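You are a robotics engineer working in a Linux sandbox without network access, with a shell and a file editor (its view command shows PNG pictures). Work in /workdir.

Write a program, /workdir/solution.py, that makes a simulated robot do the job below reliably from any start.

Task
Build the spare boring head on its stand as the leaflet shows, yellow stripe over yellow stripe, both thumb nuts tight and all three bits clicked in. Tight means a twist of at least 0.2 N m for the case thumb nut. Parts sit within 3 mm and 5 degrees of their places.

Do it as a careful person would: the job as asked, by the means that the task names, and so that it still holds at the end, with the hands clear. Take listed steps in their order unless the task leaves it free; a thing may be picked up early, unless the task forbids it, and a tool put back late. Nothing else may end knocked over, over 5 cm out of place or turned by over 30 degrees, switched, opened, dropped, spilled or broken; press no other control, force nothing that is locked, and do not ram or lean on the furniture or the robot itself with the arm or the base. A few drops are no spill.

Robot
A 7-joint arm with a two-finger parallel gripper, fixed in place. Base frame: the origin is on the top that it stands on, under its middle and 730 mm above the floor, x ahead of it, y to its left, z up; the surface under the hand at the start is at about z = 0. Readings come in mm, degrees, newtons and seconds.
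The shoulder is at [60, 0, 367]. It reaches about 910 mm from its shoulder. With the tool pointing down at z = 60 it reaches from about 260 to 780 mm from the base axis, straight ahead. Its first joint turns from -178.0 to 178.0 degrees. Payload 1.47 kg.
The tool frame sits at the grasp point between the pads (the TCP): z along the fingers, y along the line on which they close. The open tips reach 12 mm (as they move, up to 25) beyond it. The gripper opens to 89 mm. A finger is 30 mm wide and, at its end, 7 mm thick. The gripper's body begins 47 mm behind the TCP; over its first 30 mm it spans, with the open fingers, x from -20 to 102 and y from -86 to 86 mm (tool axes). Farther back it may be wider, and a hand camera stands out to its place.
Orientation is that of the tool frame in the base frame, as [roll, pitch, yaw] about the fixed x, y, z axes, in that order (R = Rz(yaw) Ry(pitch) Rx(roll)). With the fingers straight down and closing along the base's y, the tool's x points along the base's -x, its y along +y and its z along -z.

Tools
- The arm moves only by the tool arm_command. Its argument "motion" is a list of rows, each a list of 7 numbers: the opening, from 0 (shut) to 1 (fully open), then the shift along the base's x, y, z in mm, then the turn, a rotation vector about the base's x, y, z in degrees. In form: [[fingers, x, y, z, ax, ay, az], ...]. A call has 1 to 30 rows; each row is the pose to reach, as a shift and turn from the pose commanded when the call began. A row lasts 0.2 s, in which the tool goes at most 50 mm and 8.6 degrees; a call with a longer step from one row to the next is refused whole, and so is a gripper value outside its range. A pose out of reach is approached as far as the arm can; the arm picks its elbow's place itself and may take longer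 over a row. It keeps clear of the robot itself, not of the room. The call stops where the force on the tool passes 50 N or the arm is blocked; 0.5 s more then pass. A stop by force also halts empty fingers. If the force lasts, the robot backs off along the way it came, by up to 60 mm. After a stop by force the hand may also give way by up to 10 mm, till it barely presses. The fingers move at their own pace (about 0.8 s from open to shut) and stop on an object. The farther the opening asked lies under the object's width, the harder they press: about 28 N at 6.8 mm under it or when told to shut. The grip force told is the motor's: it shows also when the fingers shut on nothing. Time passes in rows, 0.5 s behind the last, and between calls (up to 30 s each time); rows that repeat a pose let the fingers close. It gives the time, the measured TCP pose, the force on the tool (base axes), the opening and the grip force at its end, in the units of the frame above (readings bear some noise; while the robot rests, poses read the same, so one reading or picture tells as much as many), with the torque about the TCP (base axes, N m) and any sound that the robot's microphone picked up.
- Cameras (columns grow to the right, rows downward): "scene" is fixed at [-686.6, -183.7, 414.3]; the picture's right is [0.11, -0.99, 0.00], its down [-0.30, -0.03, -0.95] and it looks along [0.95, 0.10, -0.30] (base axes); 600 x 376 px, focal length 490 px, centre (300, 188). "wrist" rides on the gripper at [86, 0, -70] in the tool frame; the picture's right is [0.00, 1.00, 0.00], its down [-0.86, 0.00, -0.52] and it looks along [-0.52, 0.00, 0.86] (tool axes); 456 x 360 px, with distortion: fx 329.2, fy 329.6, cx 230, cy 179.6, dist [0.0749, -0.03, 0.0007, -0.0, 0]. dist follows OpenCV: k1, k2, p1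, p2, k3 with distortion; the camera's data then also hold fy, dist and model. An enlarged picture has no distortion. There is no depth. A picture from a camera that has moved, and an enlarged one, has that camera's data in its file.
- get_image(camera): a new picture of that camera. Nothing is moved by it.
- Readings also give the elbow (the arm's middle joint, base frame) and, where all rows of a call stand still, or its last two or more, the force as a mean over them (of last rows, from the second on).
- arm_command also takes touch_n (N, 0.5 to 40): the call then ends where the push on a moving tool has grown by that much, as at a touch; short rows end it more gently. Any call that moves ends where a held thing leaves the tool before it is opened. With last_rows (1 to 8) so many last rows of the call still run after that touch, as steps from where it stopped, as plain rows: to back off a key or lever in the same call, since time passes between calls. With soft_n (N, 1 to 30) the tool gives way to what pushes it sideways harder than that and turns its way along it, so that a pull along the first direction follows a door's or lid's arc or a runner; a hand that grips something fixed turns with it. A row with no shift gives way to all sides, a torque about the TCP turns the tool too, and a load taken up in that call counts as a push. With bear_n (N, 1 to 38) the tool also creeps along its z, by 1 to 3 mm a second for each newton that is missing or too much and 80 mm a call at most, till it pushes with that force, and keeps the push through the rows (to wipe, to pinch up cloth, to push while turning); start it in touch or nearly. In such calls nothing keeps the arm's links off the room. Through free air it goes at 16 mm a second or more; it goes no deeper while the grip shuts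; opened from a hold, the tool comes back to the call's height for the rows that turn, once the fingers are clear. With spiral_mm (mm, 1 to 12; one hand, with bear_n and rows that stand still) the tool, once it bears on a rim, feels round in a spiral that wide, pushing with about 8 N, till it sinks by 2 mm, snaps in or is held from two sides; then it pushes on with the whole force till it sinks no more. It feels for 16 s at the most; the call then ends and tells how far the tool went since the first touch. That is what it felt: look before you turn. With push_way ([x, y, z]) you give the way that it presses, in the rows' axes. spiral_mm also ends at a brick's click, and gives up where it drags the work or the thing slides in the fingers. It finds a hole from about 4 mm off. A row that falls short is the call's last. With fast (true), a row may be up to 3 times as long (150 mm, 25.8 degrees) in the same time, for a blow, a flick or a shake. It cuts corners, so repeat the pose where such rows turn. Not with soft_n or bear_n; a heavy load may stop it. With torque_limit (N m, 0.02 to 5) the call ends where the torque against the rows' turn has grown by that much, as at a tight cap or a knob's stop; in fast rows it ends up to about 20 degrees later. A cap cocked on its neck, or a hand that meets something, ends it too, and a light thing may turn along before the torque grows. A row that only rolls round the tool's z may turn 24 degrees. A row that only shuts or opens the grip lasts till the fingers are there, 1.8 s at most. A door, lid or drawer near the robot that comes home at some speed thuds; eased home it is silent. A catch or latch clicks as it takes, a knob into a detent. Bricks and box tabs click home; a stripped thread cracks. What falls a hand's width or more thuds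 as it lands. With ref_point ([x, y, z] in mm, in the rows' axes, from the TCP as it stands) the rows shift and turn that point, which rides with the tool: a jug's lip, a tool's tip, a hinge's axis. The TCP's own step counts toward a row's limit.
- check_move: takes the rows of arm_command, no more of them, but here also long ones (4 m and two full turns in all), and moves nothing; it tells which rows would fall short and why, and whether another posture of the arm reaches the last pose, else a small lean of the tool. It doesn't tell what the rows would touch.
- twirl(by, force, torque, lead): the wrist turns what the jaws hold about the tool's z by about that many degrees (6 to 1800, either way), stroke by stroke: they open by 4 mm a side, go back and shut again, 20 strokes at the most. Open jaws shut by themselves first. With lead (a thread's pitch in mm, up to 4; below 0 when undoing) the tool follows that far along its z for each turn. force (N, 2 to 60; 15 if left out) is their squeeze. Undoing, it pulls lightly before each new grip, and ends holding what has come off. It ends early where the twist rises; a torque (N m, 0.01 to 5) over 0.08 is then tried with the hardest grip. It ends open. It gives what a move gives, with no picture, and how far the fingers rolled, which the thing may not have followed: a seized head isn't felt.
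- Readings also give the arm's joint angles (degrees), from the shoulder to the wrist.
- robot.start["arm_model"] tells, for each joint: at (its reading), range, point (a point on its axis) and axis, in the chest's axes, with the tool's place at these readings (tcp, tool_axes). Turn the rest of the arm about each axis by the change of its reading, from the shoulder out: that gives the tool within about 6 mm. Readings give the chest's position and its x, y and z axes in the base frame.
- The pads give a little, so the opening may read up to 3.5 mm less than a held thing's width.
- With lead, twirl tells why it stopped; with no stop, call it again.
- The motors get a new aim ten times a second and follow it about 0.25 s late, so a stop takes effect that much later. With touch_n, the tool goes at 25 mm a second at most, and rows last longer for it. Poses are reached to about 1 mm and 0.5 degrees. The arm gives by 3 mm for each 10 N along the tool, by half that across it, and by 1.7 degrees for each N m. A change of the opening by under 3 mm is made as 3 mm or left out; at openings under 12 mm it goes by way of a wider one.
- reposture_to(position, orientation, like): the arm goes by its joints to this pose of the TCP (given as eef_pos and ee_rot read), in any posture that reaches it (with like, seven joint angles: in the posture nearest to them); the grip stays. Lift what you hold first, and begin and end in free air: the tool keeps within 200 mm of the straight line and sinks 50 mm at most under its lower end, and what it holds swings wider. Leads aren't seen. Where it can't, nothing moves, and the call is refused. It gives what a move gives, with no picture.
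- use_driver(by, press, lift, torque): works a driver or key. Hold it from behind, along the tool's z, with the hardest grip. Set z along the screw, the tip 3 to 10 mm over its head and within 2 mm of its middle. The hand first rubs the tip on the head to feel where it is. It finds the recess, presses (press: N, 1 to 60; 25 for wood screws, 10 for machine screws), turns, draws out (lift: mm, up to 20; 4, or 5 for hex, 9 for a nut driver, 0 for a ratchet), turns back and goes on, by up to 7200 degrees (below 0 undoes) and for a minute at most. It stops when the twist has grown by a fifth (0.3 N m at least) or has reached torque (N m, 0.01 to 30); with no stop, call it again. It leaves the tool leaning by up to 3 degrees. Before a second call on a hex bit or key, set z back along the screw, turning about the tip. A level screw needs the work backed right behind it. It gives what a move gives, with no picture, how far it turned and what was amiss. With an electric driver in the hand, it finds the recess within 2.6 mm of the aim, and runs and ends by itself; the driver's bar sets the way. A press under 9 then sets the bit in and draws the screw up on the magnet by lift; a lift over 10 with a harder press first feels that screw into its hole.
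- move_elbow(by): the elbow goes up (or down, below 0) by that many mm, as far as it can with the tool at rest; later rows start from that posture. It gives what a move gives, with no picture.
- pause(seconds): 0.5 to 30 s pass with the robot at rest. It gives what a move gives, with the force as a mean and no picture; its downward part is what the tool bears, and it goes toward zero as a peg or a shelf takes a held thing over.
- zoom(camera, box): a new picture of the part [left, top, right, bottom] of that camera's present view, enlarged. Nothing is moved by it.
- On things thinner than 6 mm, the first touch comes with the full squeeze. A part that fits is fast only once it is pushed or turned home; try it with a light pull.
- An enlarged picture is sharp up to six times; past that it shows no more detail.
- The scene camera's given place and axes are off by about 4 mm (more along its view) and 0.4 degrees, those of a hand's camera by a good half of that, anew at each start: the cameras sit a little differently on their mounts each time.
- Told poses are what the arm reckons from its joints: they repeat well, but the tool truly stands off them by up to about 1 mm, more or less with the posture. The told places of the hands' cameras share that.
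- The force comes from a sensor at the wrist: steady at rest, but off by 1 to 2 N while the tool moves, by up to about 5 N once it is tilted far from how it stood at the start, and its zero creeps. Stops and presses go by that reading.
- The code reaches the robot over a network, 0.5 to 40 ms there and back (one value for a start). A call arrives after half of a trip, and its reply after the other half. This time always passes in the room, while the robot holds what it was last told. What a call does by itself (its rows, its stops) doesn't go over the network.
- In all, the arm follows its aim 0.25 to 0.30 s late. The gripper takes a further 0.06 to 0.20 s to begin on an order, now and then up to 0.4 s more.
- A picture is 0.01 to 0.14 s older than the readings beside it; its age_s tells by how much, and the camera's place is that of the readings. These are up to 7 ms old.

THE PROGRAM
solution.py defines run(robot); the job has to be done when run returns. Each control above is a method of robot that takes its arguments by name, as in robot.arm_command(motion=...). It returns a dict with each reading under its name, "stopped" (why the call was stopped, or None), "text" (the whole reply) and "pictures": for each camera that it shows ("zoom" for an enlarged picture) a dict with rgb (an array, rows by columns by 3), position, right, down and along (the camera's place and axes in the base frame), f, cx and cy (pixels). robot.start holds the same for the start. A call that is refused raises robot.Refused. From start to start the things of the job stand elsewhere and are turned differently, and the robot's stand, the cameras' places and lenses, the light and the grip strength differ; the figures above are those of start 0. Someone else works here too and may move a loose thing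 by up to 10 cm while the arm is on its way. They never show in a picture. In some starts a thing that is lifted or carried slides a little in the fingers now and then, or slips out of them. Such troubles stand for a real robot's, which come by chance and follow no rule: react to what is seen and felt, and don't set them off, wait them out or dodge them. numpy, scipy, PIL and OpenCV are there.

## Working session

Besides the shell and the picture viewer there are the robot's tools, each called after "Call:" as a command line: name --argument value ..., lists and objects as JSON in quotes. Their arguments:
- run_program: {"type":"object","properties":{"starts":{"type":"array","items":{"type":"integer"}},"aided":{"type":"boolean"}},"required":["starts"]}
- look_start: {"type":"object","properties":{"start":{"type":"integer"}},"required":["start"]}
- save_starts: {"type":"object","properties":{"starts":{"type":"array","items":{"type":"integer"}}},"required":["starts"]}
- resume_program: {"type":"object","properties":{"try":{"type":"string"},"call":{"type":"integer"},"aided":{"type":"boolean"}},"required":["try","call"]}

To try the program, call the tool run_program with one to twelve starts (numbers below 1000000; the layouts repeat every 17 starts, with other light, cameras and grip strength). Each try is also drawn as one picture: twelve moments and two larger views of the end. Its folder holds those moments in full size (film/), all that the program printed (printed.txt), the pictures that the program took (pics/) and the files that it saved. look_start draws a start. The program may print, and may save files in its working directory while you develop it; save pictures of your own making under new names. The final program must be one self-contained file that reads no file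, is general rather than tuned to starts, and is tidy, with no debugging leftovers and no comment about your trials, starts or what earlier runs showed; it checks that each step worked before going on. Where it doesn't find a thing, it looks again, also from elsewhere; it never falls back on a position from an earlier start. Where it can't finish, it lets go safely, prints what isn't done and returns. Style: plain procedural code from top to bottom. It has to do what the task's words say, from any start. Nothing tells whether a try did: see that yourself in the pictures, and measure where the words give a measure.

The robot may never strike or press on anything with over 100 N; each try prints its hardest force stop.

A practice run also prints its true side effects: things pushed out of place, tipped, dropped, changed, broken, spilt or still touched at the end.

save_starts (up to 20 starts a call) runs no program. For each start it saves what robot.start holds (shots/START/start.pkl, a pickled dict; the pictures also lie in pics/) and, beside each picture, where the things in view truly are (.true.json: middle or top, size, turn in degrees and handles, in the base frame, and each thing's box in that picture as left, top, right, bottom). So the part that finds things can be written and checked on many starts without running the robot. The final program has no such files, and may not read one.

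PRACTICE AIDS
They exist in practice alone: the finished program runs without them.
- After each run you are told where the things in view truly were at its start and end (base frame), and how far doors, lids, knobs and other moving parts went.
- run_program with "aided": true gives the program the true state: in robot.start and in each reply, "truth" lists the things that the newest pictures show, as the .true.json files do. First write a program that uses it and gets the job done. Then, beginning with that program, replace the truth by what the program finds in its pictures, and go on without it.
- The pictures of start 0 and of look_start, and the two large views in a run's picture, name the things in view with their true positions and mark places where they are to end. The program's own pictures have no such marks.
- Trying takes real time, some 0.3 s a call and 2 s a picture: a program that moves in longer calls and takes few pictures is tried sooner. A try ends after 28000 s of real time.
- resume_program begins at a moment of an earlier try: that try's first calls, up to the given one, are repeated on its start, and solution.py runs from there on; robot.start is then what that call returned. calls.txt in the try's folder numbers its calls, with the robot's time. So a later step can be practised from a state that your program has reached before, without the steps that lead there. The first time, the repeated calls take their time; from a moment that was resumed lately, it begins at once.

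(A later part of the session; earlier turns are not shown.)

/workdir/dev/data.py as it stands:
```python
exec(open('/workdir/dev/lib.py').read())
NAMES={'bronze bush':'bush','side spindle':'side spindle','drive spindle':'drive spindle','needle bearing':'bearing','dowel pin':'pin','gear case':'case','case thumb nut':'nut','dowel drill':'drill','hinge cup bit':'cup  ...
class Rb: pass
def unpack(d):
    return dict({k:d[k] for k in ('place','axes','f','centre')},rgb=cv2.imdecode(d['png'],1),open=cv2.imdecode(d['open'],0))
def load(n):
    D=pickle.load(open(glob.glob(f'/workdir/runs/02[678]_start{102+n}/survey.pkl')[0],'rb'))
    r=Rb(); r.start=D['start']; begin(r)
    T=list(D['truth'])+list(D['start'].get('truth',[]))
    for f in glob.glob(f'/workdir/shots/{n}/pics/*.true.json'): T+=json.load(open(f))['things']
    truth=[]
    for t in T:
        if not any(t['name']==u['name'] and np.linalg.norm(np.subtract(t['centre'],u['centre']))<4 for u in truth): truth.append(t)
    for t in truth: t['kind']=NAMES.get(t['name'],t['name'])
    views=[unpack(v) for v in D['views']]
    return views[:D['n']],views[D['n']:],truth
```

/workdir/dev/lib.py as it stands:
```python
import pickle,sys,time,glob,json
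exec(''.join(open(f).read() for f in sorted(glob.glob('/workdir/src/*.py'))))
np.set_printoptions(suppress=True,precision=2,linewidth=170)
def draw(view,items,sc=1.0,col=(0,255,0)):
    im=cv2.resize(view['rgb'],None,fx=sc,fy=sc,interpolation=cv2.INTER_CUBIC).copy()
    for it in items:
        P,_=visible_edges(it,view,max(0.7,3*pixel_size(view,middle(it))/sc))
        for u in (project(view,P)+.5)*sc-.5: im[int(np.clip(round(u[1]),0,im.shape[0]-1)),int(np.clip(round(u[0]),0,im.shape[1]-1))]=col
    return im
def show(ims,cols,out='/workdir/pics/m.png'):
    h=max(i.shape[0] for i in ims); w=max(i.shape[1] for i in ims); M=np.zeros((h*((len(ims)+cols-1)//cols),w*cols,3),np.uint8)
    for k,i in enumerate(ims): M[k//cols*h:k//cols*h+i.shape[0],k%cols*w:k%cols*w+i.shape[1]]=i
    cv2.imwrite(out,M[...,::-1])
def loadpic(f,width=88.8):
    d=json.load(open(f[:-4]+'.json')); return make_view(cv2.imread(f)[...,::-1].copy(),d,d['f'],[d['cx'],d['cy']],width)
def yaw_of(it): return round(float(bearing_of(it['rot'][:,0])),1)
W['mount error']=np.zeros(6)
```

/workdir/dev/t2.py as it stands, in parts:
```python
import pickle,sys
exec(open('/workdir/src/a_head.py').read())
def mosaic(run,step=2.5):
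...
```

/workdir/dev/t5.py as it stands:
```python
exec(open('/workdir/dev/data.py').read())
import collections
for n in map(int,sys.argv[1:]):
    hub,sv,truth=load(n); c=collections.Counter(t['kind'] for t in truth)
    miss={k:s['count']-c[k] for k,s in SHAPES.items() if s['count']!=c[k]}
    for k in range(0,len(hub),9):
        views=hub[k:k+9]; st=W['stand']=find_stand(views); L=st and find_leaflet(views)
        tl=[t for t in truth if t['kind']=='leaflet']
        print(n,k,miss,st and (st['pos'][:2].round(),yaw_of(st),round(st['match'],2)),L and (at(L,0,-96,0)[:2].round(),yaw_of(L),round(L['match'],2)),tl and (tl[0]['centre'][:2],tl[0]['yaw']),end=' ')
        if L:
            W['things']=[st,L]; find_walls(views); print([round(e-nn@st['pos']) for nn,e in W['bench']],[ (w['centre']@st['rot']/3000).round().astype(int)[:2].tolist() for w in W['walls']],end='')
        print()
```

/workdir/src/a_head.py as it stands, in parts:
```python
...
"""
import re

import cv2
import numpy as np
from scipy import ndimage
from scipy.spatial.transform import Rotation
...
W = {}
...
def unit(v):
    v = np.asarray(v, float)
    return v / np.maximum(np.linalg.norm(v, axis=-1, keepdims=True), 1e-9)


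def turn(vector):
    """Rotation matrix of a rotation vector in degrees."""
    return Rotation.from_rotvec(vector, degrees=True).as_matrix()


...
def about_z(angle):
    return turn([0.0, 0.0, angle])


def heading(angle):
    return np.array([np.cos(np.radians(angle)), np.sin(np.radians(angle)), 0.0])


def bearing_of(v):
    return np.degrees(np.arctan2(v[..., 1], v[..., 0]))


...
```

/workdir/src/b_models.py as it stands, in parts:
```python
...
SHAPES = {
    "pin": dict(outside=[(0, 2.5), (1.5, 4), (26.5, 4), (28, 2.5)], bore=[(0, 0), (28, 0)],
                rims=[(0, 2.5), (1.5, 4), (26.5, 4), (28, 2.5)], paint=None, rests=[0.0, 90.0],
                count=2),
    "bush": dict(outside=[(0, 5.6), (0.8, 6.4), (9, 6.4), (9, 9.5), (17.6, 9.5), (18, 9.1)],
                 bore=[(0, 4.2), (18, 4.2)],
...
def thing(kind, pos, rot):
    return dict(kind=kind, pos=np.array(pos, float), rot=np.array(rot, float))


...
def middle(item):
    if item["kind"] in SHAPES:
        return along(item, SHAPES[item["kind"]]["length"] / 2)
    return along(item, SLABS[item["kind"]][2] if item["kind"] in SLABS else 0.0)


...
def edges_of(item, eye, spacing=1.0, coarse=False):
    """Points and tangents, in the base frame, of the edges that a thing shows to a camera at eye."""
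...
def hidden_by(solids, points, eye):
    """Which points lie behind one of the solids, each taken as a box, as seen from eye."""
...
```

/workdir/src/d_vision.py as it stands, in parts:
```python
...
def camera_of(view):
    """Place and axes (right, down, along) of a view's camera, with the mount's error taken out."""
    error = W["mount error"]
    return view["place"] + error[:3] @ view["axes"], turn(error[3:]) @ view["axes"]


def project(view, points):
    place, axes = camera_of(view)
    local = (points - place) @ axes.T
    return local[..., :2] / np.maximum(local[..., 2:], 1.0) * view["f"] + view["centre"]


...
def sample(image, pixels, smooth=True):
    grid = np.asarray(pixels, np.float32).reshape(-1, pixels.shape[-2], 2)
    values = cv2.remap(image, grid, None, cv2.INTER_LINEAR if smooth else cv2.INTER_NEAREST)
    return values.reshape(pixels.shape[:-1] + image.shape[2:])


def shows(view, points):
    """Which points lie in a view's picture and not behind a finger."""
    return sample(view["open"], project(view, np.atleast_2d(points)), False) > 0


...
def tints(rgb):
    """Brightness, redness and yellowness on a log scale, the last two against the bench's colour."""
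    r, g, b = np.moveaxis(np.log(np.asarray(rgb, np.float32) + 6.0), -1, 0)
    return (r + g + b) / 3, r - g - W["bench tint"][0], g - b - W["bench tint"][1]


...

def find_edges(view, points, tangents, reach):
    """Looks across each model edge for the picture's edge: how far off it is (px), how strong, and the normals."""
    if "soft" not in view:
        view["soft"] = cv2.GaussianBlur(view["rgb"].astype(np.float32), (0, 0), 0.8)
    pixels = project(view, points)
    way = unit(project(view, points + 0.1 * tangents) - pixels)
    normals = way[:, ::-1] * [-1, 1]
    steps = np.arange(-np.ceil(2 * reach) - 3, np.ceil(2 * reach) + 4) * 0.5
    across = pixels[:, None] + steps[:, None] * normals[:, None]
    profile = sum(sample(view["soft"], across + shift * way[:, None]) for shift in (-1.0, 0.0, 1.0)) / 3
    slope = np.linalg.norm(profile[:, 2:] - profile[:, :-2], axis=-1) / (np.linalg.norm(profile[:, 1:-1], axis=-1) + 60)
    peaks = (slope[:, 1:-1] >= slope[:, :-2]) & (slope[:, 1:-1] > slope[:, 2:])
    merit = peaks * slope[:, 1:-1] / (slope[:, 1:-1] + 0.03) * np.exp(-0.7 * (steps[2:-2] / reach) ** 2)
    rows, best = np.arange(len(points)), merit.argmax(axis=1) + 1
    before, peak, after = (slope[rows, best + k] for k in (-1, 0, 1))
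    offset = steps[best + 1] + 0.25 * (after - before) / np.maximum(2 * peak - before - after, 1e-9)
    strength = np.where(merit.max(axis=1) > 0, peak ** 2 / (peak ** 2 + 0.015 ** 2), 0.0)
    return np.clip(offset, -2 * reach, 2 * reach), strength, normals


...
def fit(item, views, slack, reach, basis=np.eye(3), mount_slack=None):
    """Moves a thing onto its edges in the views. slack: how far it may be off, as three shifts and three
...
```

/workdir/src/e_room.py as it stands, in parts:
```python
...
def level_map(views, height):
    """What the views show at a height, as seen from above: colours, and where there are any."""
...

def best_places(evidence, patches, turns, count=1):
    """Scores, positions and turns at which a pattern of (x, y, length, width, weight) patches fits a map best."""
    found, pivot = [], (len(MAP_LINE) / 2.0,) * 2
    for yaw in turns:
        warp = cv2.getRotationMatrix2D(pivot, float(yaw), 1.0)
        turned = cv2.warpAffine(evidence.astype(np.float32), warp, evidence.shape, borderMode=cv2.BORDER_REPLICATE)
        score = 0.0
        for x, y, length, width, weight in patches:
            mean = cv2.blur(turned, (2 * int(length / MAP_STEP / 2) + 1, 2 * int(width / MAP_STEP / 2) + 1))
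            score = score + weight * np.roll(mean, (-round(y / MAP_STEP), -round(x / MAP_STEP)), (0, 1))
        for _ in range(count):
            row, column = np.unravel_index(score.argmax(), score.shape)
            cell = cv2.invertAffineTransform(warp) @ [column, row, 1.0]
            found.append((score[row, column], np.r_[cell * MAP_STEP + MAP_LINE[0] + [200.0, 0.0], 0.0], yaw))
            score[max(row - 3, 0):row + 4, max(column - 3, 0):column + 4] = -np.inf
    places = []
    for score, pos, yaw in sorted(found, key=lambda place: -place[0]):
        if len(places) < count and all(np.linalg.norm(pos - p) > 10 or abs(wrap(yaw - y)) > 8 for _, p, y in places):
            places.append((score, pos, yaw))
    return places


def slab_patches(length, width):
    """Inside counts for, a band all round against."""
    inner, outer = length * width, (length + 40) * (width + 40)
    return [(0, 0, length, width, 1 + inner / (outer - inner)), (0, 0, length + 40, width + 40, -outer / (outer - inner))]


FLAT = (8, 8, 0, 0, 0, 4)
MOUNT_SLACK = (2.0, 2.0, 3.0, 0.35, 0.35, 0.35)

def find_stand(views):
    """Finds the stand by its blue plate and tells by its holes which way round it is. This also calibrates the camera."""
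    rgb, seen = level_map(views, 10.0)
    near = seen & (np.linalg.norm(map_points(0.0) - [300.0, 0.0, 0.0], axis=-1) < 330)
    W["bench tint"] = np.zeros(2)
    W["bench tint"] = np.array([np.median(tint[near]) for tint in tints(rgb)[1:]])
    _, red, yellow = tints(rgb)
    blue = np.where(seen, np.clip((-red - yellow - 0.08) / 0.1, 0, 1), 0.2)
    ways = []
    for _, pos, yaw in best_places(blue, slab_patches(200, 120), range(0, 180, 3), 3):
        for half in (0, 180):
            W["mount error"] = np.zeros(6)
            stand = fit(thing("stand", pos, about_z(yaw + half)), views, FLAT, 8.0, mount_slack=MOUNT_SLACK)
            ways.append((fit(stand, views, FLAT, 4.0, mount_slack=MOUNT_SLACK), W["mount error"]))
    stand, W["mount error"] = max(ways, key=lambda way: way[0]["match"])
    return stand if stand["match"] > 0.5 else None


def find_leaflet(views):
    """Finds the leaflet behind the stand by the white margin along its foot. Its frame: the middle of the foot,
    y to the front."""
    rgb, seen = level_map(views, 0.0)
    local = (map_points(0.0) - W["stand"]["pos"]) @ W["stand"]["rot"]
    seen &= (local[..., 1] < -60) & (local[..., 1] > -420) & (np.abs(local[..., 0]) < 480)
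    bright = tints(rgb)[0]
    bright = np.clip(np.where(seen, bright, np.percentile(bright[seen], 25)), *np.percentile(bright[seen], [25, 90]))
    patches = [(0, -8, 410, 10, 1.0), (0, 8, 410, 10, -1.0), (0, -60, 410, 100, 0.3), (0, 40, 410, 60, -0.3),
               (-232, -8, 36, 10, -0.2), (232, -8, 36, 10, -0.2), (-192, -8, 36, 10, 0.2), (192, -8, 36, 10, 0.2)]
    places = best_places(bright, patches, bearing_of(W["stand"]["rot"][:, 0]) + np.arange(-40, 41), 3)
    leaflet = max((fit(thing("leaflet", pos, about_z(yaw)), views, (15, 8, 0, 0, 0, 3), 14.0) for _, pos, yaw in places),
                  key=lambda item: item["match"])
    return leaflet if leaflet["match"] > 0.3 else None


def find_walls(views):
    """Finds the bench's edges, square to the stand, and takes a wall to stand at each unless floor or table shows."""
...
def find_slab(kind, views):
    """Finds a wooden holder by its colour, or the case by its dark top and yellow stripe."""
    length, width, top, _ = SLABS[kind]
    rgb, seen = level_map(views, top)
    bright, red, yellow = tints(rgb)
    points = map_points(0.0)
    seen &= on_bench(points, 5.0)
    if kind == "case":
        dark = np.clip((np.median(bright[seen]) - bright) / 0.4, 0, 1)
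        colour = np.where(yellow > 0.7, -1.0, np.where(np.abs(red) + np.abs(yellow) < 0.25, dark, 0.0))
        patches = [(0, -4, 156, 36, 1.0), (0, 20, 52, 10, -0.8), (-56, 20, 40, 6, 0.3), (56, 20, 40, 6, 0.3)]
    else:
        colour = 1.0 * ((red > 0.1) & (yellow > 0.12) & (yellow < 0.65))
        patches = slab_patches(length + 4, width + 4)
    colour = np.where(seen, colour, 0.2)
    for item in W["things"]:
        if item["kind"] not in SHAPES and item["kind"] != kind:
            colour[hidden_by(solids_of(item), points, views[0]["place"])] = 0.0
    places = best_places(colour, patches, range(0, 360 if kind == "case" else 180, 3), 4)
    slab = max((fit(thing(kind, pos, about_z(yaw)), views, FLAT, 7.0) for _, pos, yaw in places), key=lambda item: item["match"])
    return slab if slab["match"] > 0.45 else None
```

View /workdir/pics/m.png

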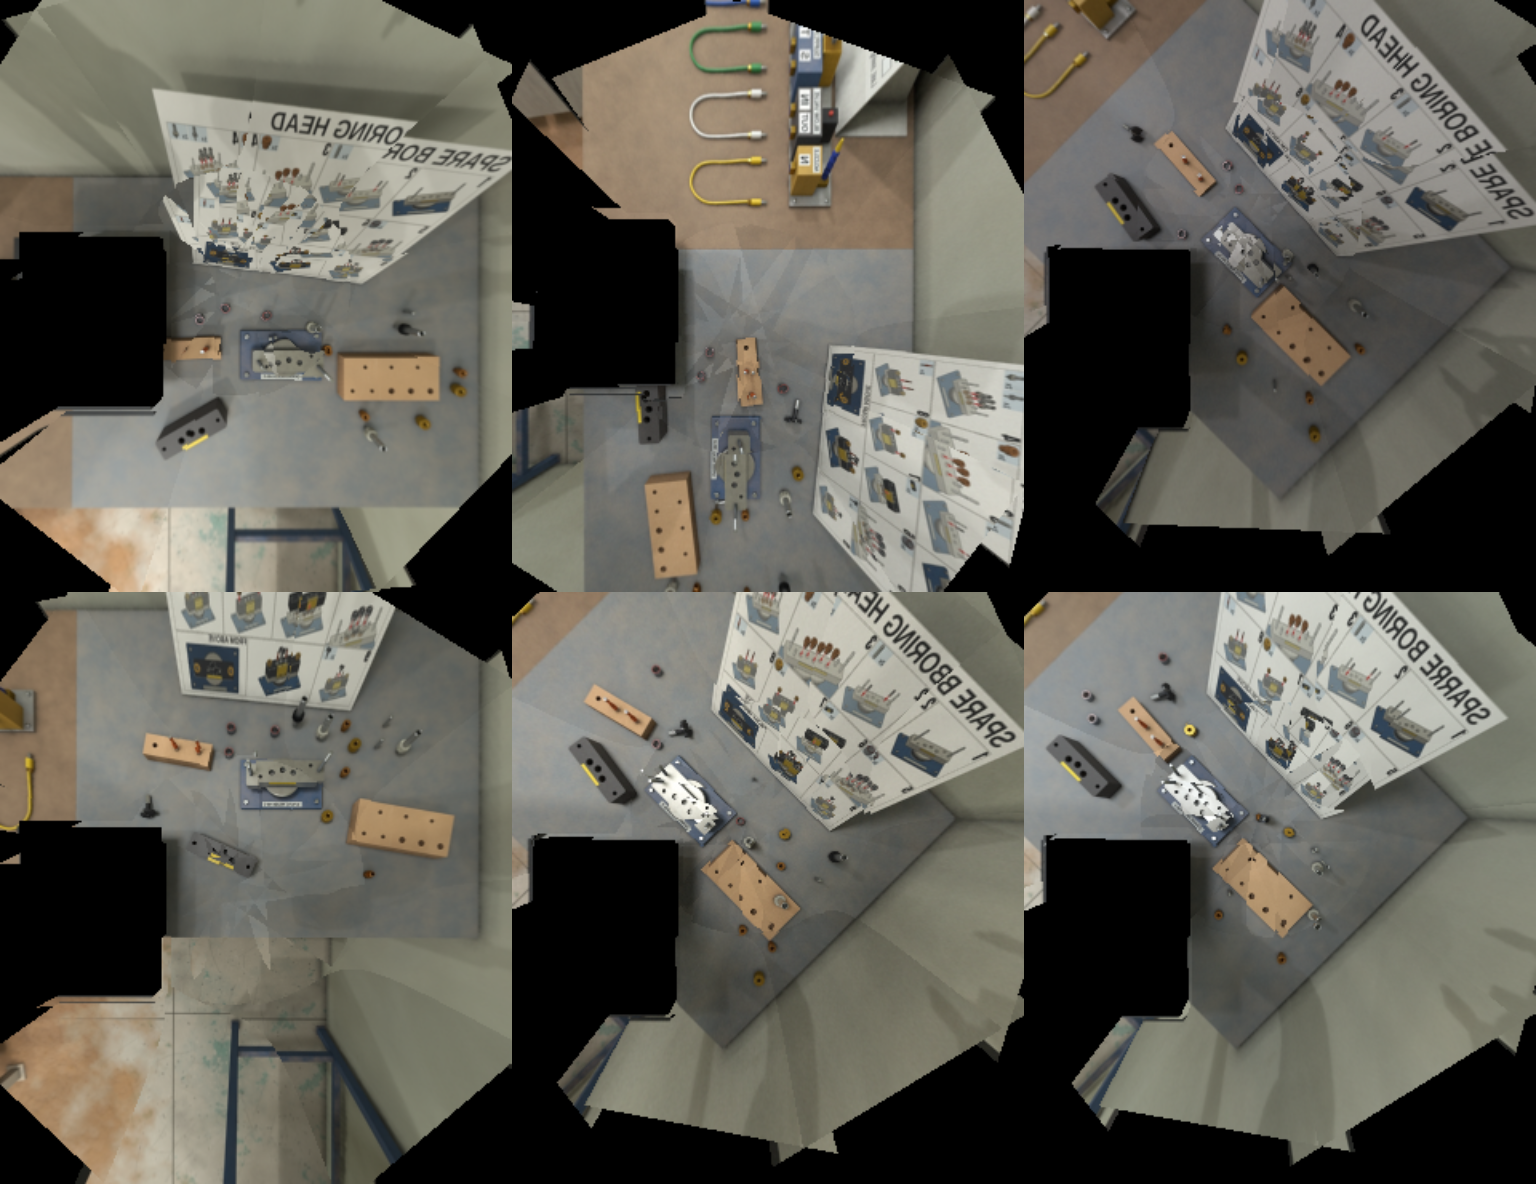

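```bash
cd /workdir && python3 - <<'E'
p='src/e_room.py'; s=open(p).read()
s=s.replace('''def best_places(evidence, patches, turns, count=1):
    """Scores, positions and turns at which a pattern of (x, y, length, width, weight) patches fits a map best."""''','''def best_places(evidence, allowed, patches, turns, count):
    """Scores, positions and turns at which a pattern of (x, y, length, width, weight) patches fits a map best."""''')
s=s.replace('''        score = 0.0
        for x, y, length''','''        score = 100.0 * cv2.warpAffine(allowed.astype(np.float32), warp, evidence.shape, flags=cv2.INTER_NEAREST)
        for x, y, length''')
s=s.replace("best_places(blue, slab_patches(200, 120), range(0, 180, 3), 3)","best_places(blue, seen, slab_patches(200, 120), range(0, 180, 3), 3)")
s=s.replace('''    seen &= (local[..., 1] < -60) & (local[..., 1] > -420) & (np.abs(local[..., 0]) < 480)
    bright = tints(rgb)[0]
    bright = np.clip(np.where(seen, bright, np.percentile(bright[seen], 25)), *np.percentile(bright[seen], [25, 90]))
''','''    behind = seen & (local[..., 1] < -80) & (local[..., 1] > -340) & (np.abs(local[..., 0]) < 260)
    bright = tints(rgb)[0]
    bright = np.clip(bright, *np.percentile(bright[behind], [25, 90]))
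''')
s=s.replace('''best_places(bright, patches, bearing_of(W["stand"]["rot"][:, 0]) + np.arange(-40, 41), 3)''','''best_places(bright, behind, patches, bearing_of(W["stand"]["rot"][:, 0]) + np.arange(-30, 31), 4)''')
s=s.replace('''leaflet["match"] > 0.3''','''leaflet["match"] > 0.5''')
s=s.replace("best_places(colour, patches, range(0, 360","best_places(colour, seen, patches, range(0, 360")
open(p,'w').write(s)
E
cat > /tmp/v.py <<'E'
exec(open('/workdir/dev/data.py').read())
hub,sv,truth=load(11); views=hub[:9]
rgb, seen = level_map(views, 10.0); find_stand(views)
_, red, yellow = tints(rgb)
blue = np.where(seen, np.clip((-red - yellow - 0.08) / 0.1, 0, 1), 0.2)
for sc, pos, yaw in best_places(blue, seen, slab_patches(200, 120), range(0, 180, 3), 3):
    for half in (0,180):
        W["mount error"] = np.zeros(6)
        st = fit(thing("stand", pos, about_z(yaw + half)), views, FLAT, 8.0, mount_slack=MOUNT_SLACK); m=st['match']
        st=fit(st, views, FLAT, 4.0, mount_slack=MOUNT_SLACK); print(sc,pos,yaw+half,st['pos'],yaw_of(st),m,st['match'],W['mount error'])
hub,sv,truth=load(11); find_stand(hub[18:]); print(W['mount error'])
E
python3 /tmp/v.py
```

```text
100.338234 [ 400. -252.    0.] 0 [ 396.77 -254.45    0.  ] 0.1 0.3949413970854681 0.3943331512982164 [-0.6  -0.14 -2.71 -0.16  0.04  0.  ]
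100.338234 [ 400. -252.    0.] 180 [ 400.47 -255.2     0.  ] -179.8 0.37677691984843775 0.41302171674851573 [ 1.03 -0.88 -3.57 -0.32 -0.09  0.01]
100.33299 [ 399.15 -250.77    0.  ] 177 [ 400.94 -252.93    0.  ] 176.0 0.4110368917320632 0.45029577788919406 [ 1.07 -1.59 -2.08 -0.18 -0.3  -0.13]
100.33299 [ 399.15 -250.77    0.  ] 357 [ 395.4  -254.84   -0.  ] 0.1 0.33789431099636835 0.3999117950215585 [-1.   -0.4  -2.44  0.01  0.05  0.  ]
100.33238 [ 396.  -240.3    0. ] 9 [ 397.33 -239.68    0.  ] 8.6 0.24248919269564145 0.24307180460845015 [-0.01 -0.21 -0.94  0.04  0.06  0.03]
100.33238 [ 396.  -240.3    0. ] 189 [ 396.74 -239.52    0.  ] -172.1 0.23669961820911858 0.2461865727414858 [-0.32  0.16 -0.02  0.04  0.14  0.07]
[ 1.1  -0.29  0.11 -0.17 -0.26 -0.1 ]
```

```bash
cd /workdir && python3 - <<'E'
p='src/d_vision.py'; s=open(p).read()
s=s.replace('''def find_edges(view, points, tangents, reach):
    """Looks across each model edge for the picture's edge: how far off it is (px), how strong, and the normals."""
    if "soft" not in view:
        view["soft"] = cv2.GaussianBlur(view["rgb"].astype(np.float32), (0, 0), 0.8)
''','''def softened(view):
    if "soft" not in view:
        view["soft"] = cv2.GaussianBlur(view["rgb"].astype(np.float32), (0, 0), 0.8)
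    return view["soft"]


def find_edges(view, points, tangents, reach):
    """Looks across each model edge for the picture's edge: how far off it is (px), how strong, and the normals."""
''')
s=s.replace('sample(view["soft"], across','sample(softened(view), across')
s+='''

def edge_maps(view):
    """How clearly each pixel shows an edge that runs in each of eight directions, in percent above the clutter."""
    if "edges" not in view:
        soft = softened(view)
        level = 8 * (np.linalg.norm(soft, axis=-1, keepdims=True) + 60)
        gx, gy = cv2.Sobel(soft, -1, 1, 0) / level, cv2.Sobel(soft, -1, 0, 1) / level
        xx, xy, yy = (gx * gx).sum(-1), (gx * gy).sum(-1), (gy * gy).sum(-1)
        maps = []
        for c, s, _ in (heading(22.5 * k).tolist() for k in range(8)):
            energy = np.maximum(3 * (xx * s * s - 2 * xy * c * s + yy * c * c) - 2 * (xx + yy), 0)
            clear = energy / (energy + 0.014 ** 2)
            maps.append((100 * (clear - 0.6 * cv2.blur(clear, (17, 17))) * view["open"]).astype(np.int8))
        view["edges"] = np.array(maps)
    return view["edges"]


@functools.lru_cache(maxsize=None)
def sketch(kind, slant):
    return edges_of(thing(kind, [0, 0, 0], np.eye(3)), turn([0.0, slant, 0.0]) @ [0.0, 0.0, 450.0], 1.5, True)


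def search(item, views, radius):
    """Slides a thing over its top, up to radius each way, to where the views show most of its edges."""
    line = np.arange(-radius, radius + 0.1, 1.5)
    shifts = np.stack(np.meshgrid(line, line, [0.0]), -1).reshape(-1, 3)
    centre, total, count = middle(item), np.zeros(len(shifts)), 0
    for view in views:
        eye = camera_of(view)[0]
        if item["kind"] in SHAPES:
            local = unit((eye - item["pos"]) @ item["rot"])
            rot = item["rot"] @ about_z(bearing_of(local))
            points, tangents = sketch(item["kind"], 3 * round(np.degrees(np.arccos(local[2])) / 3))
            points, tangents = item["pos"] + points @ rot.T, tangents @ rot.T
        else:
            points, tangents = edges_of(item, eye, 1.5)
        pixels = project(view, points)
        keep = (sample(view["open"], pixels, False) > 0) & ~hidden_by(item.get("behind", []), points, eye)
        ways = np.round(bearing_of(project(view, points + tangents) - pixels) / 22.5).astype(int) % 8
        maps, stride = edge_maps(view), [1, view["open"].shape[1]]
        moves = (project(view, centre + shifts) - project(view, centre)).round().astype(int) @ stride
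        index = (ways * maps[0].size + pixels.round().astype(int) @ stride)[keep]
        total += maps.take(index[:, None] + moves, mode="clip").sum(axis=0)
        count += 0.8 * keep.sum() + 0.2 * len(keep)
    return dict(item, pos=item["pos"] + shifts[total.argmax()], match=total.max() / max(count, 1) / 100)
'''
open(p,'w').write(s)
p='src/a_head.py'; s=open(p).read()
s=s.replace("import re\n","import functools\nimport re\n"); open(p,'w').write(s)
p='src/e_room.py'; s=open(p).read()
a=s.index("    ways = []\n    for _, pos, yaw in best_places(blue"); b=s.index('    stand, W["mount error"] = max(')
s=s[:a]+'''    ways = []
    for _, pos, yaw in best_places(blue, seen, slab_patches(200, 120), range(0, 180, 3), 3):
        for half in (0, 180):
            W["mount error"] = np.zeros(6)
            stand = fit(settle(thing("stand", pos, about_z(yaw + half)), views), views, FLAT, 3.0, mount_slack=MOUNT_SLACK)
            ways.append((fit(stand, views, FLAT, 2.0, mount_slack=MOUNT_SLACK), W["mount error"]))
'''+s[b:]
s=s.replace('''def find_stand(views):''','''def settle(slab, views):
    """Slides and turns a large thing onto its edges, from a rough guess."""
    views = [view for view in views if shows(view, middle(slab))[0]]
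    return max((search(dict(slab, rot=about_z(angle) @ slab["rot"]), views, 15.0) for angle in np.arange(-6, 7, 1.5)),
               key=lambda item: item["match"])


def find_stand(views):''')
s=s.replace('''    slab = max((fit(thing(kind, pos, about_z(yaw)), views, FLAT, 7.0) for _, pos, yaw in places), key=lambda item: item["match"])''','''    slab = max((fit(settle(thing(kind, pos, about_z(yaw)), views), views, FLAT, 3.0) for _, pos, yaw in places),
               key=lambda item: item["match"])''')
open(p,'w').write(s)
E
(time python3 dev/t5.py 0 1 2 3 4 5 6 7 8 > /tmp/a.txt &  python3 dev/t5.py 9 10 11 12 13 14 15 16 > /tmp/b.txt; wait); cat /tmp/a.txt /tmp/b.txt | sed 's/array//g;s/np.float64//g;s/[()]//g'
```

```text
0 0 {} [ 254., -112.], 45.3, 0.76 [ 407., -348.], 47.0, 0.6 [] [512, 500, 442, 378] [[1, 0], [0, -1]]
1 0 {} [402., -61.], 0.2, 0.75 [ 447., -357.], -1.5, 0.78 [435.0, -353.0], 178.0 [518, 494, 438, 382] [[1, 0], [0, -1], [0, 1]]
2 0 {} [397., 143.], 0.2, 0.65 None [403.0, -156.0], -173.0 
3 0 {} [ 242., -325.], -44.9, 0.89 [ -47., -459.], -41.5, 0.84 [] [514, 498, 440, 380] [[1, 0], [0, -1]]
4 0 {} [ 219., -147.], 45.1, 0.77 [ 455., -310.], 45.1, 0.78 [453.0, -310.0], -135.0 [514, 498, 440, 380] [[1, 0], [0, -1]]
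5 0 {} [ 148., -218.], 45.0, 0.75 [ 369., -396.], 47.3, 0.64 [368.0, -396.0], -133.0 [514, 498, 440, 380] [[1, 0], [0, -1]]
5 9 {} None None [368.0, -396.0], -133.0 
6 0 {'drill': 1} [ 383., -112.], -45.1, 0.81 [ 222., -365.], -48.2, 0.78 [] [516, 496, 440, 380] [[1, 0], [0, -1]]
7 0 {} [257.,  -1.], 90.2, 0.87 [560., -25.], 96.8, 0.67 [560.0, -25.0], -83.0 [516, 496, 440, 380] [[1, 0], [0, -1]]
8 0 {'drill': 1} [466., 101.], 45.3, 0.84 [ 637., -155.], 46.1, 0.85 [] [516, 496, 442, 378] [[1, 0], [0, -1]]
9 0 {} [ 254., -113.], 44.9, 0.82 None [412.0, -324.0], -131.0 
9 9 {} [ 254., -111.], 44.9, 0.75 [ 413., -326.], 48.7, 0.62 [412.0, -324.0], -131.0 [516, 496, 440, 380] [[1, 0], [0, -1]]
9 18 {} [ 253., -111.], 44.8, 0.68 [ 413., -325.], 48.7, 0.75 [412.0, -324.0], -131.0 [514, 498, 440, 380] [[1, 0], [0, -1]]
10 0 {} [ 400., -257.], -0.0, 0.76 [ 348., -571.], 3.8, 0.81 [] [516, 496, 440, 380] [[1, 0], [0, -1]]
11 0 {} None None [] 
11 9 {} [ 401., -257.], 0.0, 0.86 [ 371., -563.], 5.6, 0.88 [] [514, 498, 442, 378] [[1, 0], [0, -1]]
11 18 {} [ 404., -259.], 0.3, 0.53 [ 372., -563.], 5.3, 0.65 [] [518, 494, 440, 380] [[1, 0], [0, -1]]
12 0 {} [258., 398.], 90.0, 0.85 [566., 345.], 95.5, 0.72 [564.0, 339.0], -85.0 [520, 492, 440, 380] [[1, 0], [0, -1]]
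13 0 {} [259., 300.], 90.0, 0.61 [565., 290.], 88.2, 0.62 [562.0, 291.0], -92.0 [518, 494, 440, 380] [[1, 0], [0, -1]]
14 0 {} [ 184., -180.], 45.2, 0.6 [ 417., -364.], 46.1, 0.92 [415.0, -365.0], -134.0 [512, 500, 444, 376] [[-1, 0], [1, 0], [0, -1]]
15 0 {} [ 147., -218.], 45.2, 0.76 [ 414., -361.], 45.7, 0.69 [413.0, -361.0], -135.0 [516, 496, 440, 380] [[1, 0], [0, -1]]
15 9 {} [ 148., -219.], 45.4, 0.72 [ 416., -362.], 45.8, 0.84 [413.0, -361.0], -135.0 [518, 494, 438, 382] [[1, 0], [0, -1]]
15 18 {} [ 148., -218.], 45.5, 0.75 [ 417., -363.], 45.8, 0.83 [413.0, -361.0], -135.0 [512, 500, 442, 378] [[-1, 0], [1, 0], [0, -1]]
16 0 {} None None [523.0, 239.0], -83.0 
real	0m34.784s
user	0m33.632s
sys	0m0.418s
```

```bash
cd /workdir && python3 - <<'E'
p='src/e_room.py'; s=open(p).read()
a=s.index("def settle(slab, views):"); b=s.index('def find_stand(views):')
s=s[:a]+'''def settle(slab, views, calibrate=False):
    """Slides and turns a large thing onto its edges, from a rough guess. To calibrate, each view finds it on its own,
    and the camera's mount is set so that they agree."""
    views = [view for view in views if shows(view, middle(slab))[0]]
    groups = [[view] for view in views] if calibrate and views else [views]
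    found = max(([search(dict(slab, rot=about_z(angle) @ slab["rot"]), group, 16.0) for group in groups]
                 for angle in np.arange(-7.5, 8, 1.5)), key=lambda items: sum(item["match"] for item in items))
    if len(found) == 1:
        return fit(found[0], views, FLAT, 3.0)
    pixels = [project(view, middle(item)) for view, item in zip(views, found)]

    def misses(guess):
        W["mount error"] = guess[2:]
        centre = middle(slab) + np.r_[guess[:2], 0.0]
        return np.r_[np.ravel([project(view, centre) - pixel for view, pixel in zip(views, pixels)]), guess[2:] / MOUNT_SLACK]

    guess = optimize.least_squares(misses, np.zeros(8), loss="soft_l1").x
    W["mount error"] = guess[2:]
    slab = dict(found[0], pos=slab["pos"] + np.r_[guess[:2], 0.0])
    for reach in (3.0, 2.0):
        slab = fit(slab, views, FLAT, reach, mount_slack=MOUNT_SLACK)
    return slab


'''+s[b:]
a=s.index("            stand = fit(settle("); b=s.index('    stand, W["mount error"] = max(')
s=s[:a]+'''            ways.append((settle(thing("stand", pos, about_z(yaw + half)), views, True), W["mount error"]))
'''+s[b:]
s=s.replace('''fit(settle(thing(kind, pos, about_z(yaw)), views), views, FLAT, 3.0) for _, pos, yaw in places),
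               key''','''settle(thing(kind, pos, about_z(yaw)), views) for _, pos, yaw in places), key''')
s=s.replace('''fit(thing("leaflet", pos, about_z(yaw)), views, (15, 8, 0, 0, 0, 3), 14.0) for _, pos, yaw in places),
                  key''','''settle(thing("leaflet", pos, about_z(yaw)), views) for _, pos, yaw in places), key''')
open(p,'w').write(s)
p='src/a_head.py'; s=open(p).read()
s=s.replace("import ndimage","import ndimage, optimize"); open(p,'w').write(s)
E
(time python3 dev/t5.py 0 1 2 3 4 5 6 7 8 > /tmp/a.txt &  python3 dev/t5.py 9 10 11 12 13 14 15 16 > /tmp/b.txt; wait); cat /tmp/a.txt /tmp/b.txt | sed 's/array//g;s/np.float64//g;s/[()]//g;s/{}//'
```

```text
0 0  [ 254., -112.], 45.3, 0.76 [ 407., -348.], 47.0, 0.68 [] [512, 500, 442, 378] [[1, 0], [0, -1]]
1 0  [401., -61.], 0.2, 0.75 [ 438., -357.], -1.5, 0.8 [435.0, -353.0], 178.0 [518, 494, 438, 382] [[1, 0], [0, -1], [0, 1]]
2 0  [397., 143.], 0.2, 0.64 [ 402., -154.], 7.4, 0.56 [403.0, -156.0], -173.0 [518, 494, 438, 382] [[1, 0], [0, -1]]
3 0  [ 242., -325.], -44.9, 0.9 [ -47., -458.], -41.6, 0.85 [] [514, 498, 440, 380] [[1, 0], [0, -1]]
4 0  [ 219., -147.], 45.1, 0.76 [ 454., -311.], 45.0, 0.83 [453.0, -310.0], -135.0 [514, 498, 440, 380] [[1, 0], [0, -1]]
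5 0  [ 148., -218.], 45.2, 0.74 [ 369., -397.], 47.3, 0.66 [368.0, -396.0], -133.0 [514, 498, 440, 380] [[1, 0], [0, -1]]
5 9  [ 148., -217.], 45.2, 0.72 [ 368., -395.], 47.1, 0.86 [368.0, -396.0], -133.0 [514, 498, 440, 380] [[1, 0], [0, -1]]
6 0 {'drill': 1} [ 383., -112.], -45.1, 0.82 [ 222., -365.], -48.1, 0.83 [] [516, 496, 440, 380] [[1, 0], [0, -1]]
7 0  [257.,  -1.], 90.2, 0.87 [560., -25.], 96.8, 0.76 [560.0, -25.0], -83.0 [516, 496, 440, 380] [[1, 0], [0, -1]]
8 0 {'drill': 1} [466., 101.], 45.3, 0.85 [ 642., -149.], 46.1, 0.84 [] [516, 496, 442, 378] [[1, 0], [0, -1]]
9 0  [ 254., -113.], 44.9, 0.82 None [412.0, -324.0], -131.0 
9 9  [ 254., -111.], 44.9, 0.75 [ 413., -326.], 48.7, 0.64 [412.0, -324.0], -131.0 [516, 496, 440, 380] [[1, 0], [0, -1]]
9 18  [ 253., -111.], 44.8, 0.68 [ 413., -325.], 48.7, 0.73 [412.0, -324.0], -131.0 [514, 498, 440, 380] [[1, 0], [0, -1]]
10 0  [ 400., -257.], 0.0, 0.77 [ 349., -571.], 3.8, 0.82 [] [516, 496, 440, 380] [[1, 0], [0, -1]]
11 0  [ 401., -258.], 0.0, 0.88 [ 378., -574.], 5.5, 0.87 [] [514, 498, 442, 378] [[1, 0], [0, -1]]
11 9  [ 401., -257.], 0.0, 0.86 [ 375., -562.], 5.5, 0.96 [] [514, 498, 442, 378] [[1, 0], [0, -1]]
11 18  [ 401., -258.], 0.1, 0.89 [ 372., -560.], 5.7, 0.88 [] [514, 498, 440, 380] [[1, 0], [0, -1]]
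12 0  [258., 398.], 90.0, 0.85 [566., 345.], 95.5, 0.71 [564.0, 339.0], -85.0 [520, 492, 440, 380] [[1, 0], [0, -1]]
13 0  [258., 300.], 90.0, 0.85 [564., 290.], 88.3, 0.79 [562.0, 291.0], -92.0 [516, 496, 438, 382] [[1, 0], [0, -1]]
14 0  [ 183., -180.], 45.2, 0.59 [ 417., -364.], 46.2, 0.93 [415.0, -365.0], -134.0 [512, 500, 444, 376] [[-1, 0], [1, 0], [0, -1]]
15 0  [ 147., -218.], 45.2, 0.76 [ 414., -362.], 45.7, 0.72 [413.0, -361.0], -135.0 [516, 496, 440, 380] [[1, 0], [0, -1]]
15 9  [ 148., -219.], 45.4, 0.73 [ 416., -362.], 45.8, 0.85 [413.0, -361.0], -135.0 [518, 494, 438, 382] [[1, 0], [0, -1]]
15 18  [ 148., -219.], 45.5, 0.74 [ 415., -361.], 45.7, 0.87 [413.0, -361.0], -135.0 [512, 500, 442, 378] [[-1, 0], [1, 0], [0, -1]]
16 0  [259., 301.], 89.8, 0.8 [525., 241.], 97.2, 0.7 [523.0, 239.0], -83.0 [512, 500, 440, 380] [[1, 0], [0, -1]]
real	0m35.533s
user	0m34.455s
sys	0m0.398s
```

```bash
cd /workdir && cat >> dev/data.py <<'E'
import os
def room(n):
    hub,sv,truth=load(n); f=f'/tmp/room{n}.pkl'
    if not os.path.exists(f):
        for k in range(0,len(hub),9):
            views=hub[k:k+9]; st=W['stand']=find_stand(views); L=st and find_leaflet(views)
            if L: break
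        W['things']=[st,L]; find_walls(views); e0=W['mount error']; m0=st['match']
        refine_room(views+sv)
        print(n,e0,W['mount error'],round(m0,2),len(W['walls']),[(t['kind'][:3],t['pos'][:2].round().tolist(),yaw_of(t),round(float(t['match']),2)) for t in W['things']])
        pickle.dump({k:W[k] for k in ('stand','things','walls','bench','bench tint','mount error')},open(f,'wb'))
    W.update(pickle.load(open(f,'rb')))
    return sv,truth
E
python3 - <<'E'
p='/workdir/src/h_survey.py'; s=open(p).read()
s+='''

def refine_room(views):
    """Calibrates the camera and places the large things anew, from views all over the bench."""
    for reach in (3.0, 2.0):
        W["stand"] = fit(W["stand"], views, FLAT, reach, mount_slack=MOUNT_SLACK)
    W["things"] = [W["stand"], find_leaflet(views) or W["things"][1]]
    find_walls(views)
    for kind in ("spindle holder", "bit holder", "case"):
        W["things"] += filter(None, [find_slab(kind, views)])
'''
open(p,'w').write(s)
E
cat > dev/t6.py <<'E'
exec(open('/workdir/dev/data.py').read())
for n in map(int,sys.argv[1:]): room(n)
E
rm -f /tmp/room*.pkl; (time python3 dev/t6.py 0 1 2 3 4 5 6 7 8 > /tmp/a.txt &  python3 dev/t6.py 9 10 11 12 13 14 15 16 > /tmp/b.txt; wait); cat /tmp/a.txt /tmp/b.txt | sed "s/array//g;s/np.float64//g;s/[()',]//g;s/{}//;s/\.0\b//g"
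```

```text
0 [ 0.4   0.08  2.42  0.08 -0.11 -0.04] [ 0.81  0.82 -0.51  0.12  0.   -0.21] 0.76 2 [sta [254 -111] 45.1 0.68 lea [337 -283] 46.8 0.63 spi [295 157] 77.4 0.77 bit [89 -300] 21.7 0.79 cas [-50 -226] -125.1 0.62]
1 [0. 0. 0. 0. 0. 0.] [ 0.2   0.38 -0.6  -0.03 -0.03 -0.19] 0.75 2 [sta [402 -61] 0.1 0.43 lea [440 -260] -1.9 0.53 spi [657 -16] -0 0.48 bit [236 -183] 163 0.55 cas [192 123] -1.8 0.45]
2 [ 0.23 -0.11 -1.31  0.09 -0.04 -0.02] [-1.62  0.4  -0.04  0.04 -0.21 -0.2 ] 0.64 2 [sta [398 143] 0 0.63 lea [390 -58] 7 0.57 spi [653 188] -179.9 0.73 bit [169 126] -2.5 0.59 cas [189 307] -29.8 0.55]
3 [ 1.46 -1.45  3.7  -0.26 -0.02  0.06] [ 2.53 -2.05  2.6  -0.14  0.15 -0.05] 0.9 2 [sta [242 -325] -45 0.86 lea [17 -384] -41.8 0.62 spi [454 -473] 135 0.92 bit [46 -200] 135.5 0.88 cas [207 -52] -35.1 0.84]
4 [-0.07 -0.58  3.12 -0.34  0.05  0.03] [ 0.94 -2.    0.94 -0.1   0.17  0.03] 0.76 2 [sta [218 -147] 45 0.77 lea [385 -242] 45 0.7 spi [367 65] 45 0.9 bit [25 -317] 32.8 0.93]
5 [ 0.35 -1.09 -0.36 -0.32 -0.1  -0.04] [-0.67 -0.39 -2.12 -0.33 -0.19 -0.14] 0.74 2 [sta [147 -218] 45 0.77 lea [299 -331] 47.3 0.66 spi [293 -11] 44.2 0.92 bit [20 -389] 48.5 0.91 cas [-129 -296] 45 0.81]
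6 [-0.55 -1.99  4.95 -0.13  0.03 -0.03] [-1.45 -2.25  4.4  -0.08 -0.08 -0.04] 0.82 2 [sta [383 -112] -45 0.77 lea [293 -301] -48 0.64 spi [614 -135] 117.2 0.86 bit [196 12] 134.9 0.88 cas [403 131] -84.1 0.76]
7 [ 0.49 -1.35  4.27 -0.16 -0.02  0.02] [ 2.46 -0.39  3.95 -0.25  0.29 -0.13] 0.87 2 [sta [257 -1] 89.9 0.84 lea [465 -37] 96.6 0.75 spi [213 254] 89.9 0.91 bit [285 -215] 94.6 0.88 cas [77 -228] 83.8 0.77]
8 [ 0.34 -0.93  1.32 -0.01 -0.05 -0.02] [ 0.43  0.09  0.68 -0.08  0.05 -0.25] 0.85 2 [sta [466 100] 45 0.76 lea [566 -87] 45.2 0.61 spi [614 312] 45 0.88 bit [333 -51] 48.9 0.84 cas [218 136] 13 0.77]
9 [-0.21  0.02  1.47 -0.14  0.12  0.05] [-0.99  1.02 -0.66 -0.16 -0.    0.11] 0.75 2 [sta [254 -112] 45.1 0.71 lea [341 -261] 48.3 0.57 spi [384 83] 45.2 0.82 bit [106 -329] 48.8 0.87]
10 [ 0.06 -0.69  5.92 -0.1   0.1   0.06] [ 0.85 -0.41  5.33 -0.1   0.16  0.15] 0.77 2 [sta [400 -257] -0 0.7 lea [343 -474] 3.3 0.56 spi [655 -212] 0 0.85 bit [162 -318] 160.9 0.82 cas [254 -58] 25.9 0.66]
11 [ 0.85 -2.77 -3.18 -0.   -0.3  -0.17] [ 0.97 -1.73 -3.81 -0.09 -0.25 -0.28] 0.88 2 [sta [400 -258] -0.1 0.83 lea [361 -464] 5.7 0.64 spi [682 -144] 9.5 0.92 bit [149 -333] 10 0.93]
12 [ 0.18 -0.33  0.47 -0.08  0.02  0.02] [ 2.1  -2.11  1.79  0.06  0.29  0.11] 0.85 2 [sta [259 398] 90.1 0.68 lea [471 328] 95.1 0.59 spi [109 553] 83.6 0.69 bit [288 185] 86 0.73 cas [61 263] 86.9 0.64]
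13 [ 0.71 -2.15  2.43 -0.32 -0.12 -0.06] [ 0.4  -1.88  1.84 -0.32 -0.16 -0.01] 0.85 2 [sta [258 300] 90.1 0.79 lea [466 289] 87.9 0.52 spi [222 551] 90.2 0.91 bit [291 77] 91.8 0.85 cas [393 -76] 156.2 0.79]
14 [ 0.72  0.17  2.18 -0.14 -0.14 -0.05] [ 0.36  2.01 -2.06 -0.13 -0.18 -0.13] 0.59 2 [sta [183 -182] 45.1 0.59 lea [346 -297] 46.6 0.51 spi [332 30] 45 0.79 bit [74 -376] 39.6 0.85 cas [-93 -215] 10.5 0.59]
15 [ 0.75 -0.24  1.94 -0.27 -0.22 -0.09] [ 0.9  -0.05  1.74 -0.28 -0.09 -0.36] 0.76 2 [sta [147 -218] 45 0.78 lea [339 -301] 45.4 0.65 spi [295 -6] 45.1 0.89 bit [-23 -430] 30.4 0.84 cas [-54 -285] 52.8 0.77]
16 [0.11 1.69 5.16 0.26 0.1  0.07] [0.61 3.16 2.59 0.2  0.1  0.19] 0.8 2 [sta [259 302] 90.1 0.69 lea [427 229] 97.3 0.56 spi [213 558] 89.9 0.69 bit [299 92] 88.2 0.74]
real	1m54.204s
user	1m49.194s
sys	0m1.278s
```

```bash
cd /workdir && cat > dev/t7.py <<'E'
exec(open('/workdir/dev/data.py').read())
def crops(it,views,k=3,half=95,sc=2):
    out=[]
    vs=sorted([v for v in views if shows(v,middle(it))[0]],key=lambda v:np.linalg.norm(v['place']-it['pos']))[:k]
    for v in vs:
        im=draw(v,[it],sc); c=(project(v,middle(it))*sc).round().astype(int); h=int(half*sc)
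        im=cv2.copyMakeBorder(im,h,h,h,h,0); out.append(im[c[1]:c[1]+2*h,c[0]:c[0]+2*h])
    return out+[np.zeros((2,2,3),np.uint8)]*(k-len(out))
if __name__=='__main__':
    ims=[]
    sv,truth=room(1); ims+=crops(W['stand'],sv,4,110,1.6)
    for n in (4,9,11):
        sv,truth=room(n); t=[t for t in truth if t['kind']=='case'][0]
        it=fit(thing('case',t['centre'][:2]+[0],about_z(t['yaw']+180)),sv,FLAT,3); print(n,it['match']); ims+=crops(it,sv,4,110,1.6)
    show(ims,4)
E
python3 dev/t7.py
```

```text
4 0.8145554566116231
9 0.7859993522347419
11 0.8746967048095596
```

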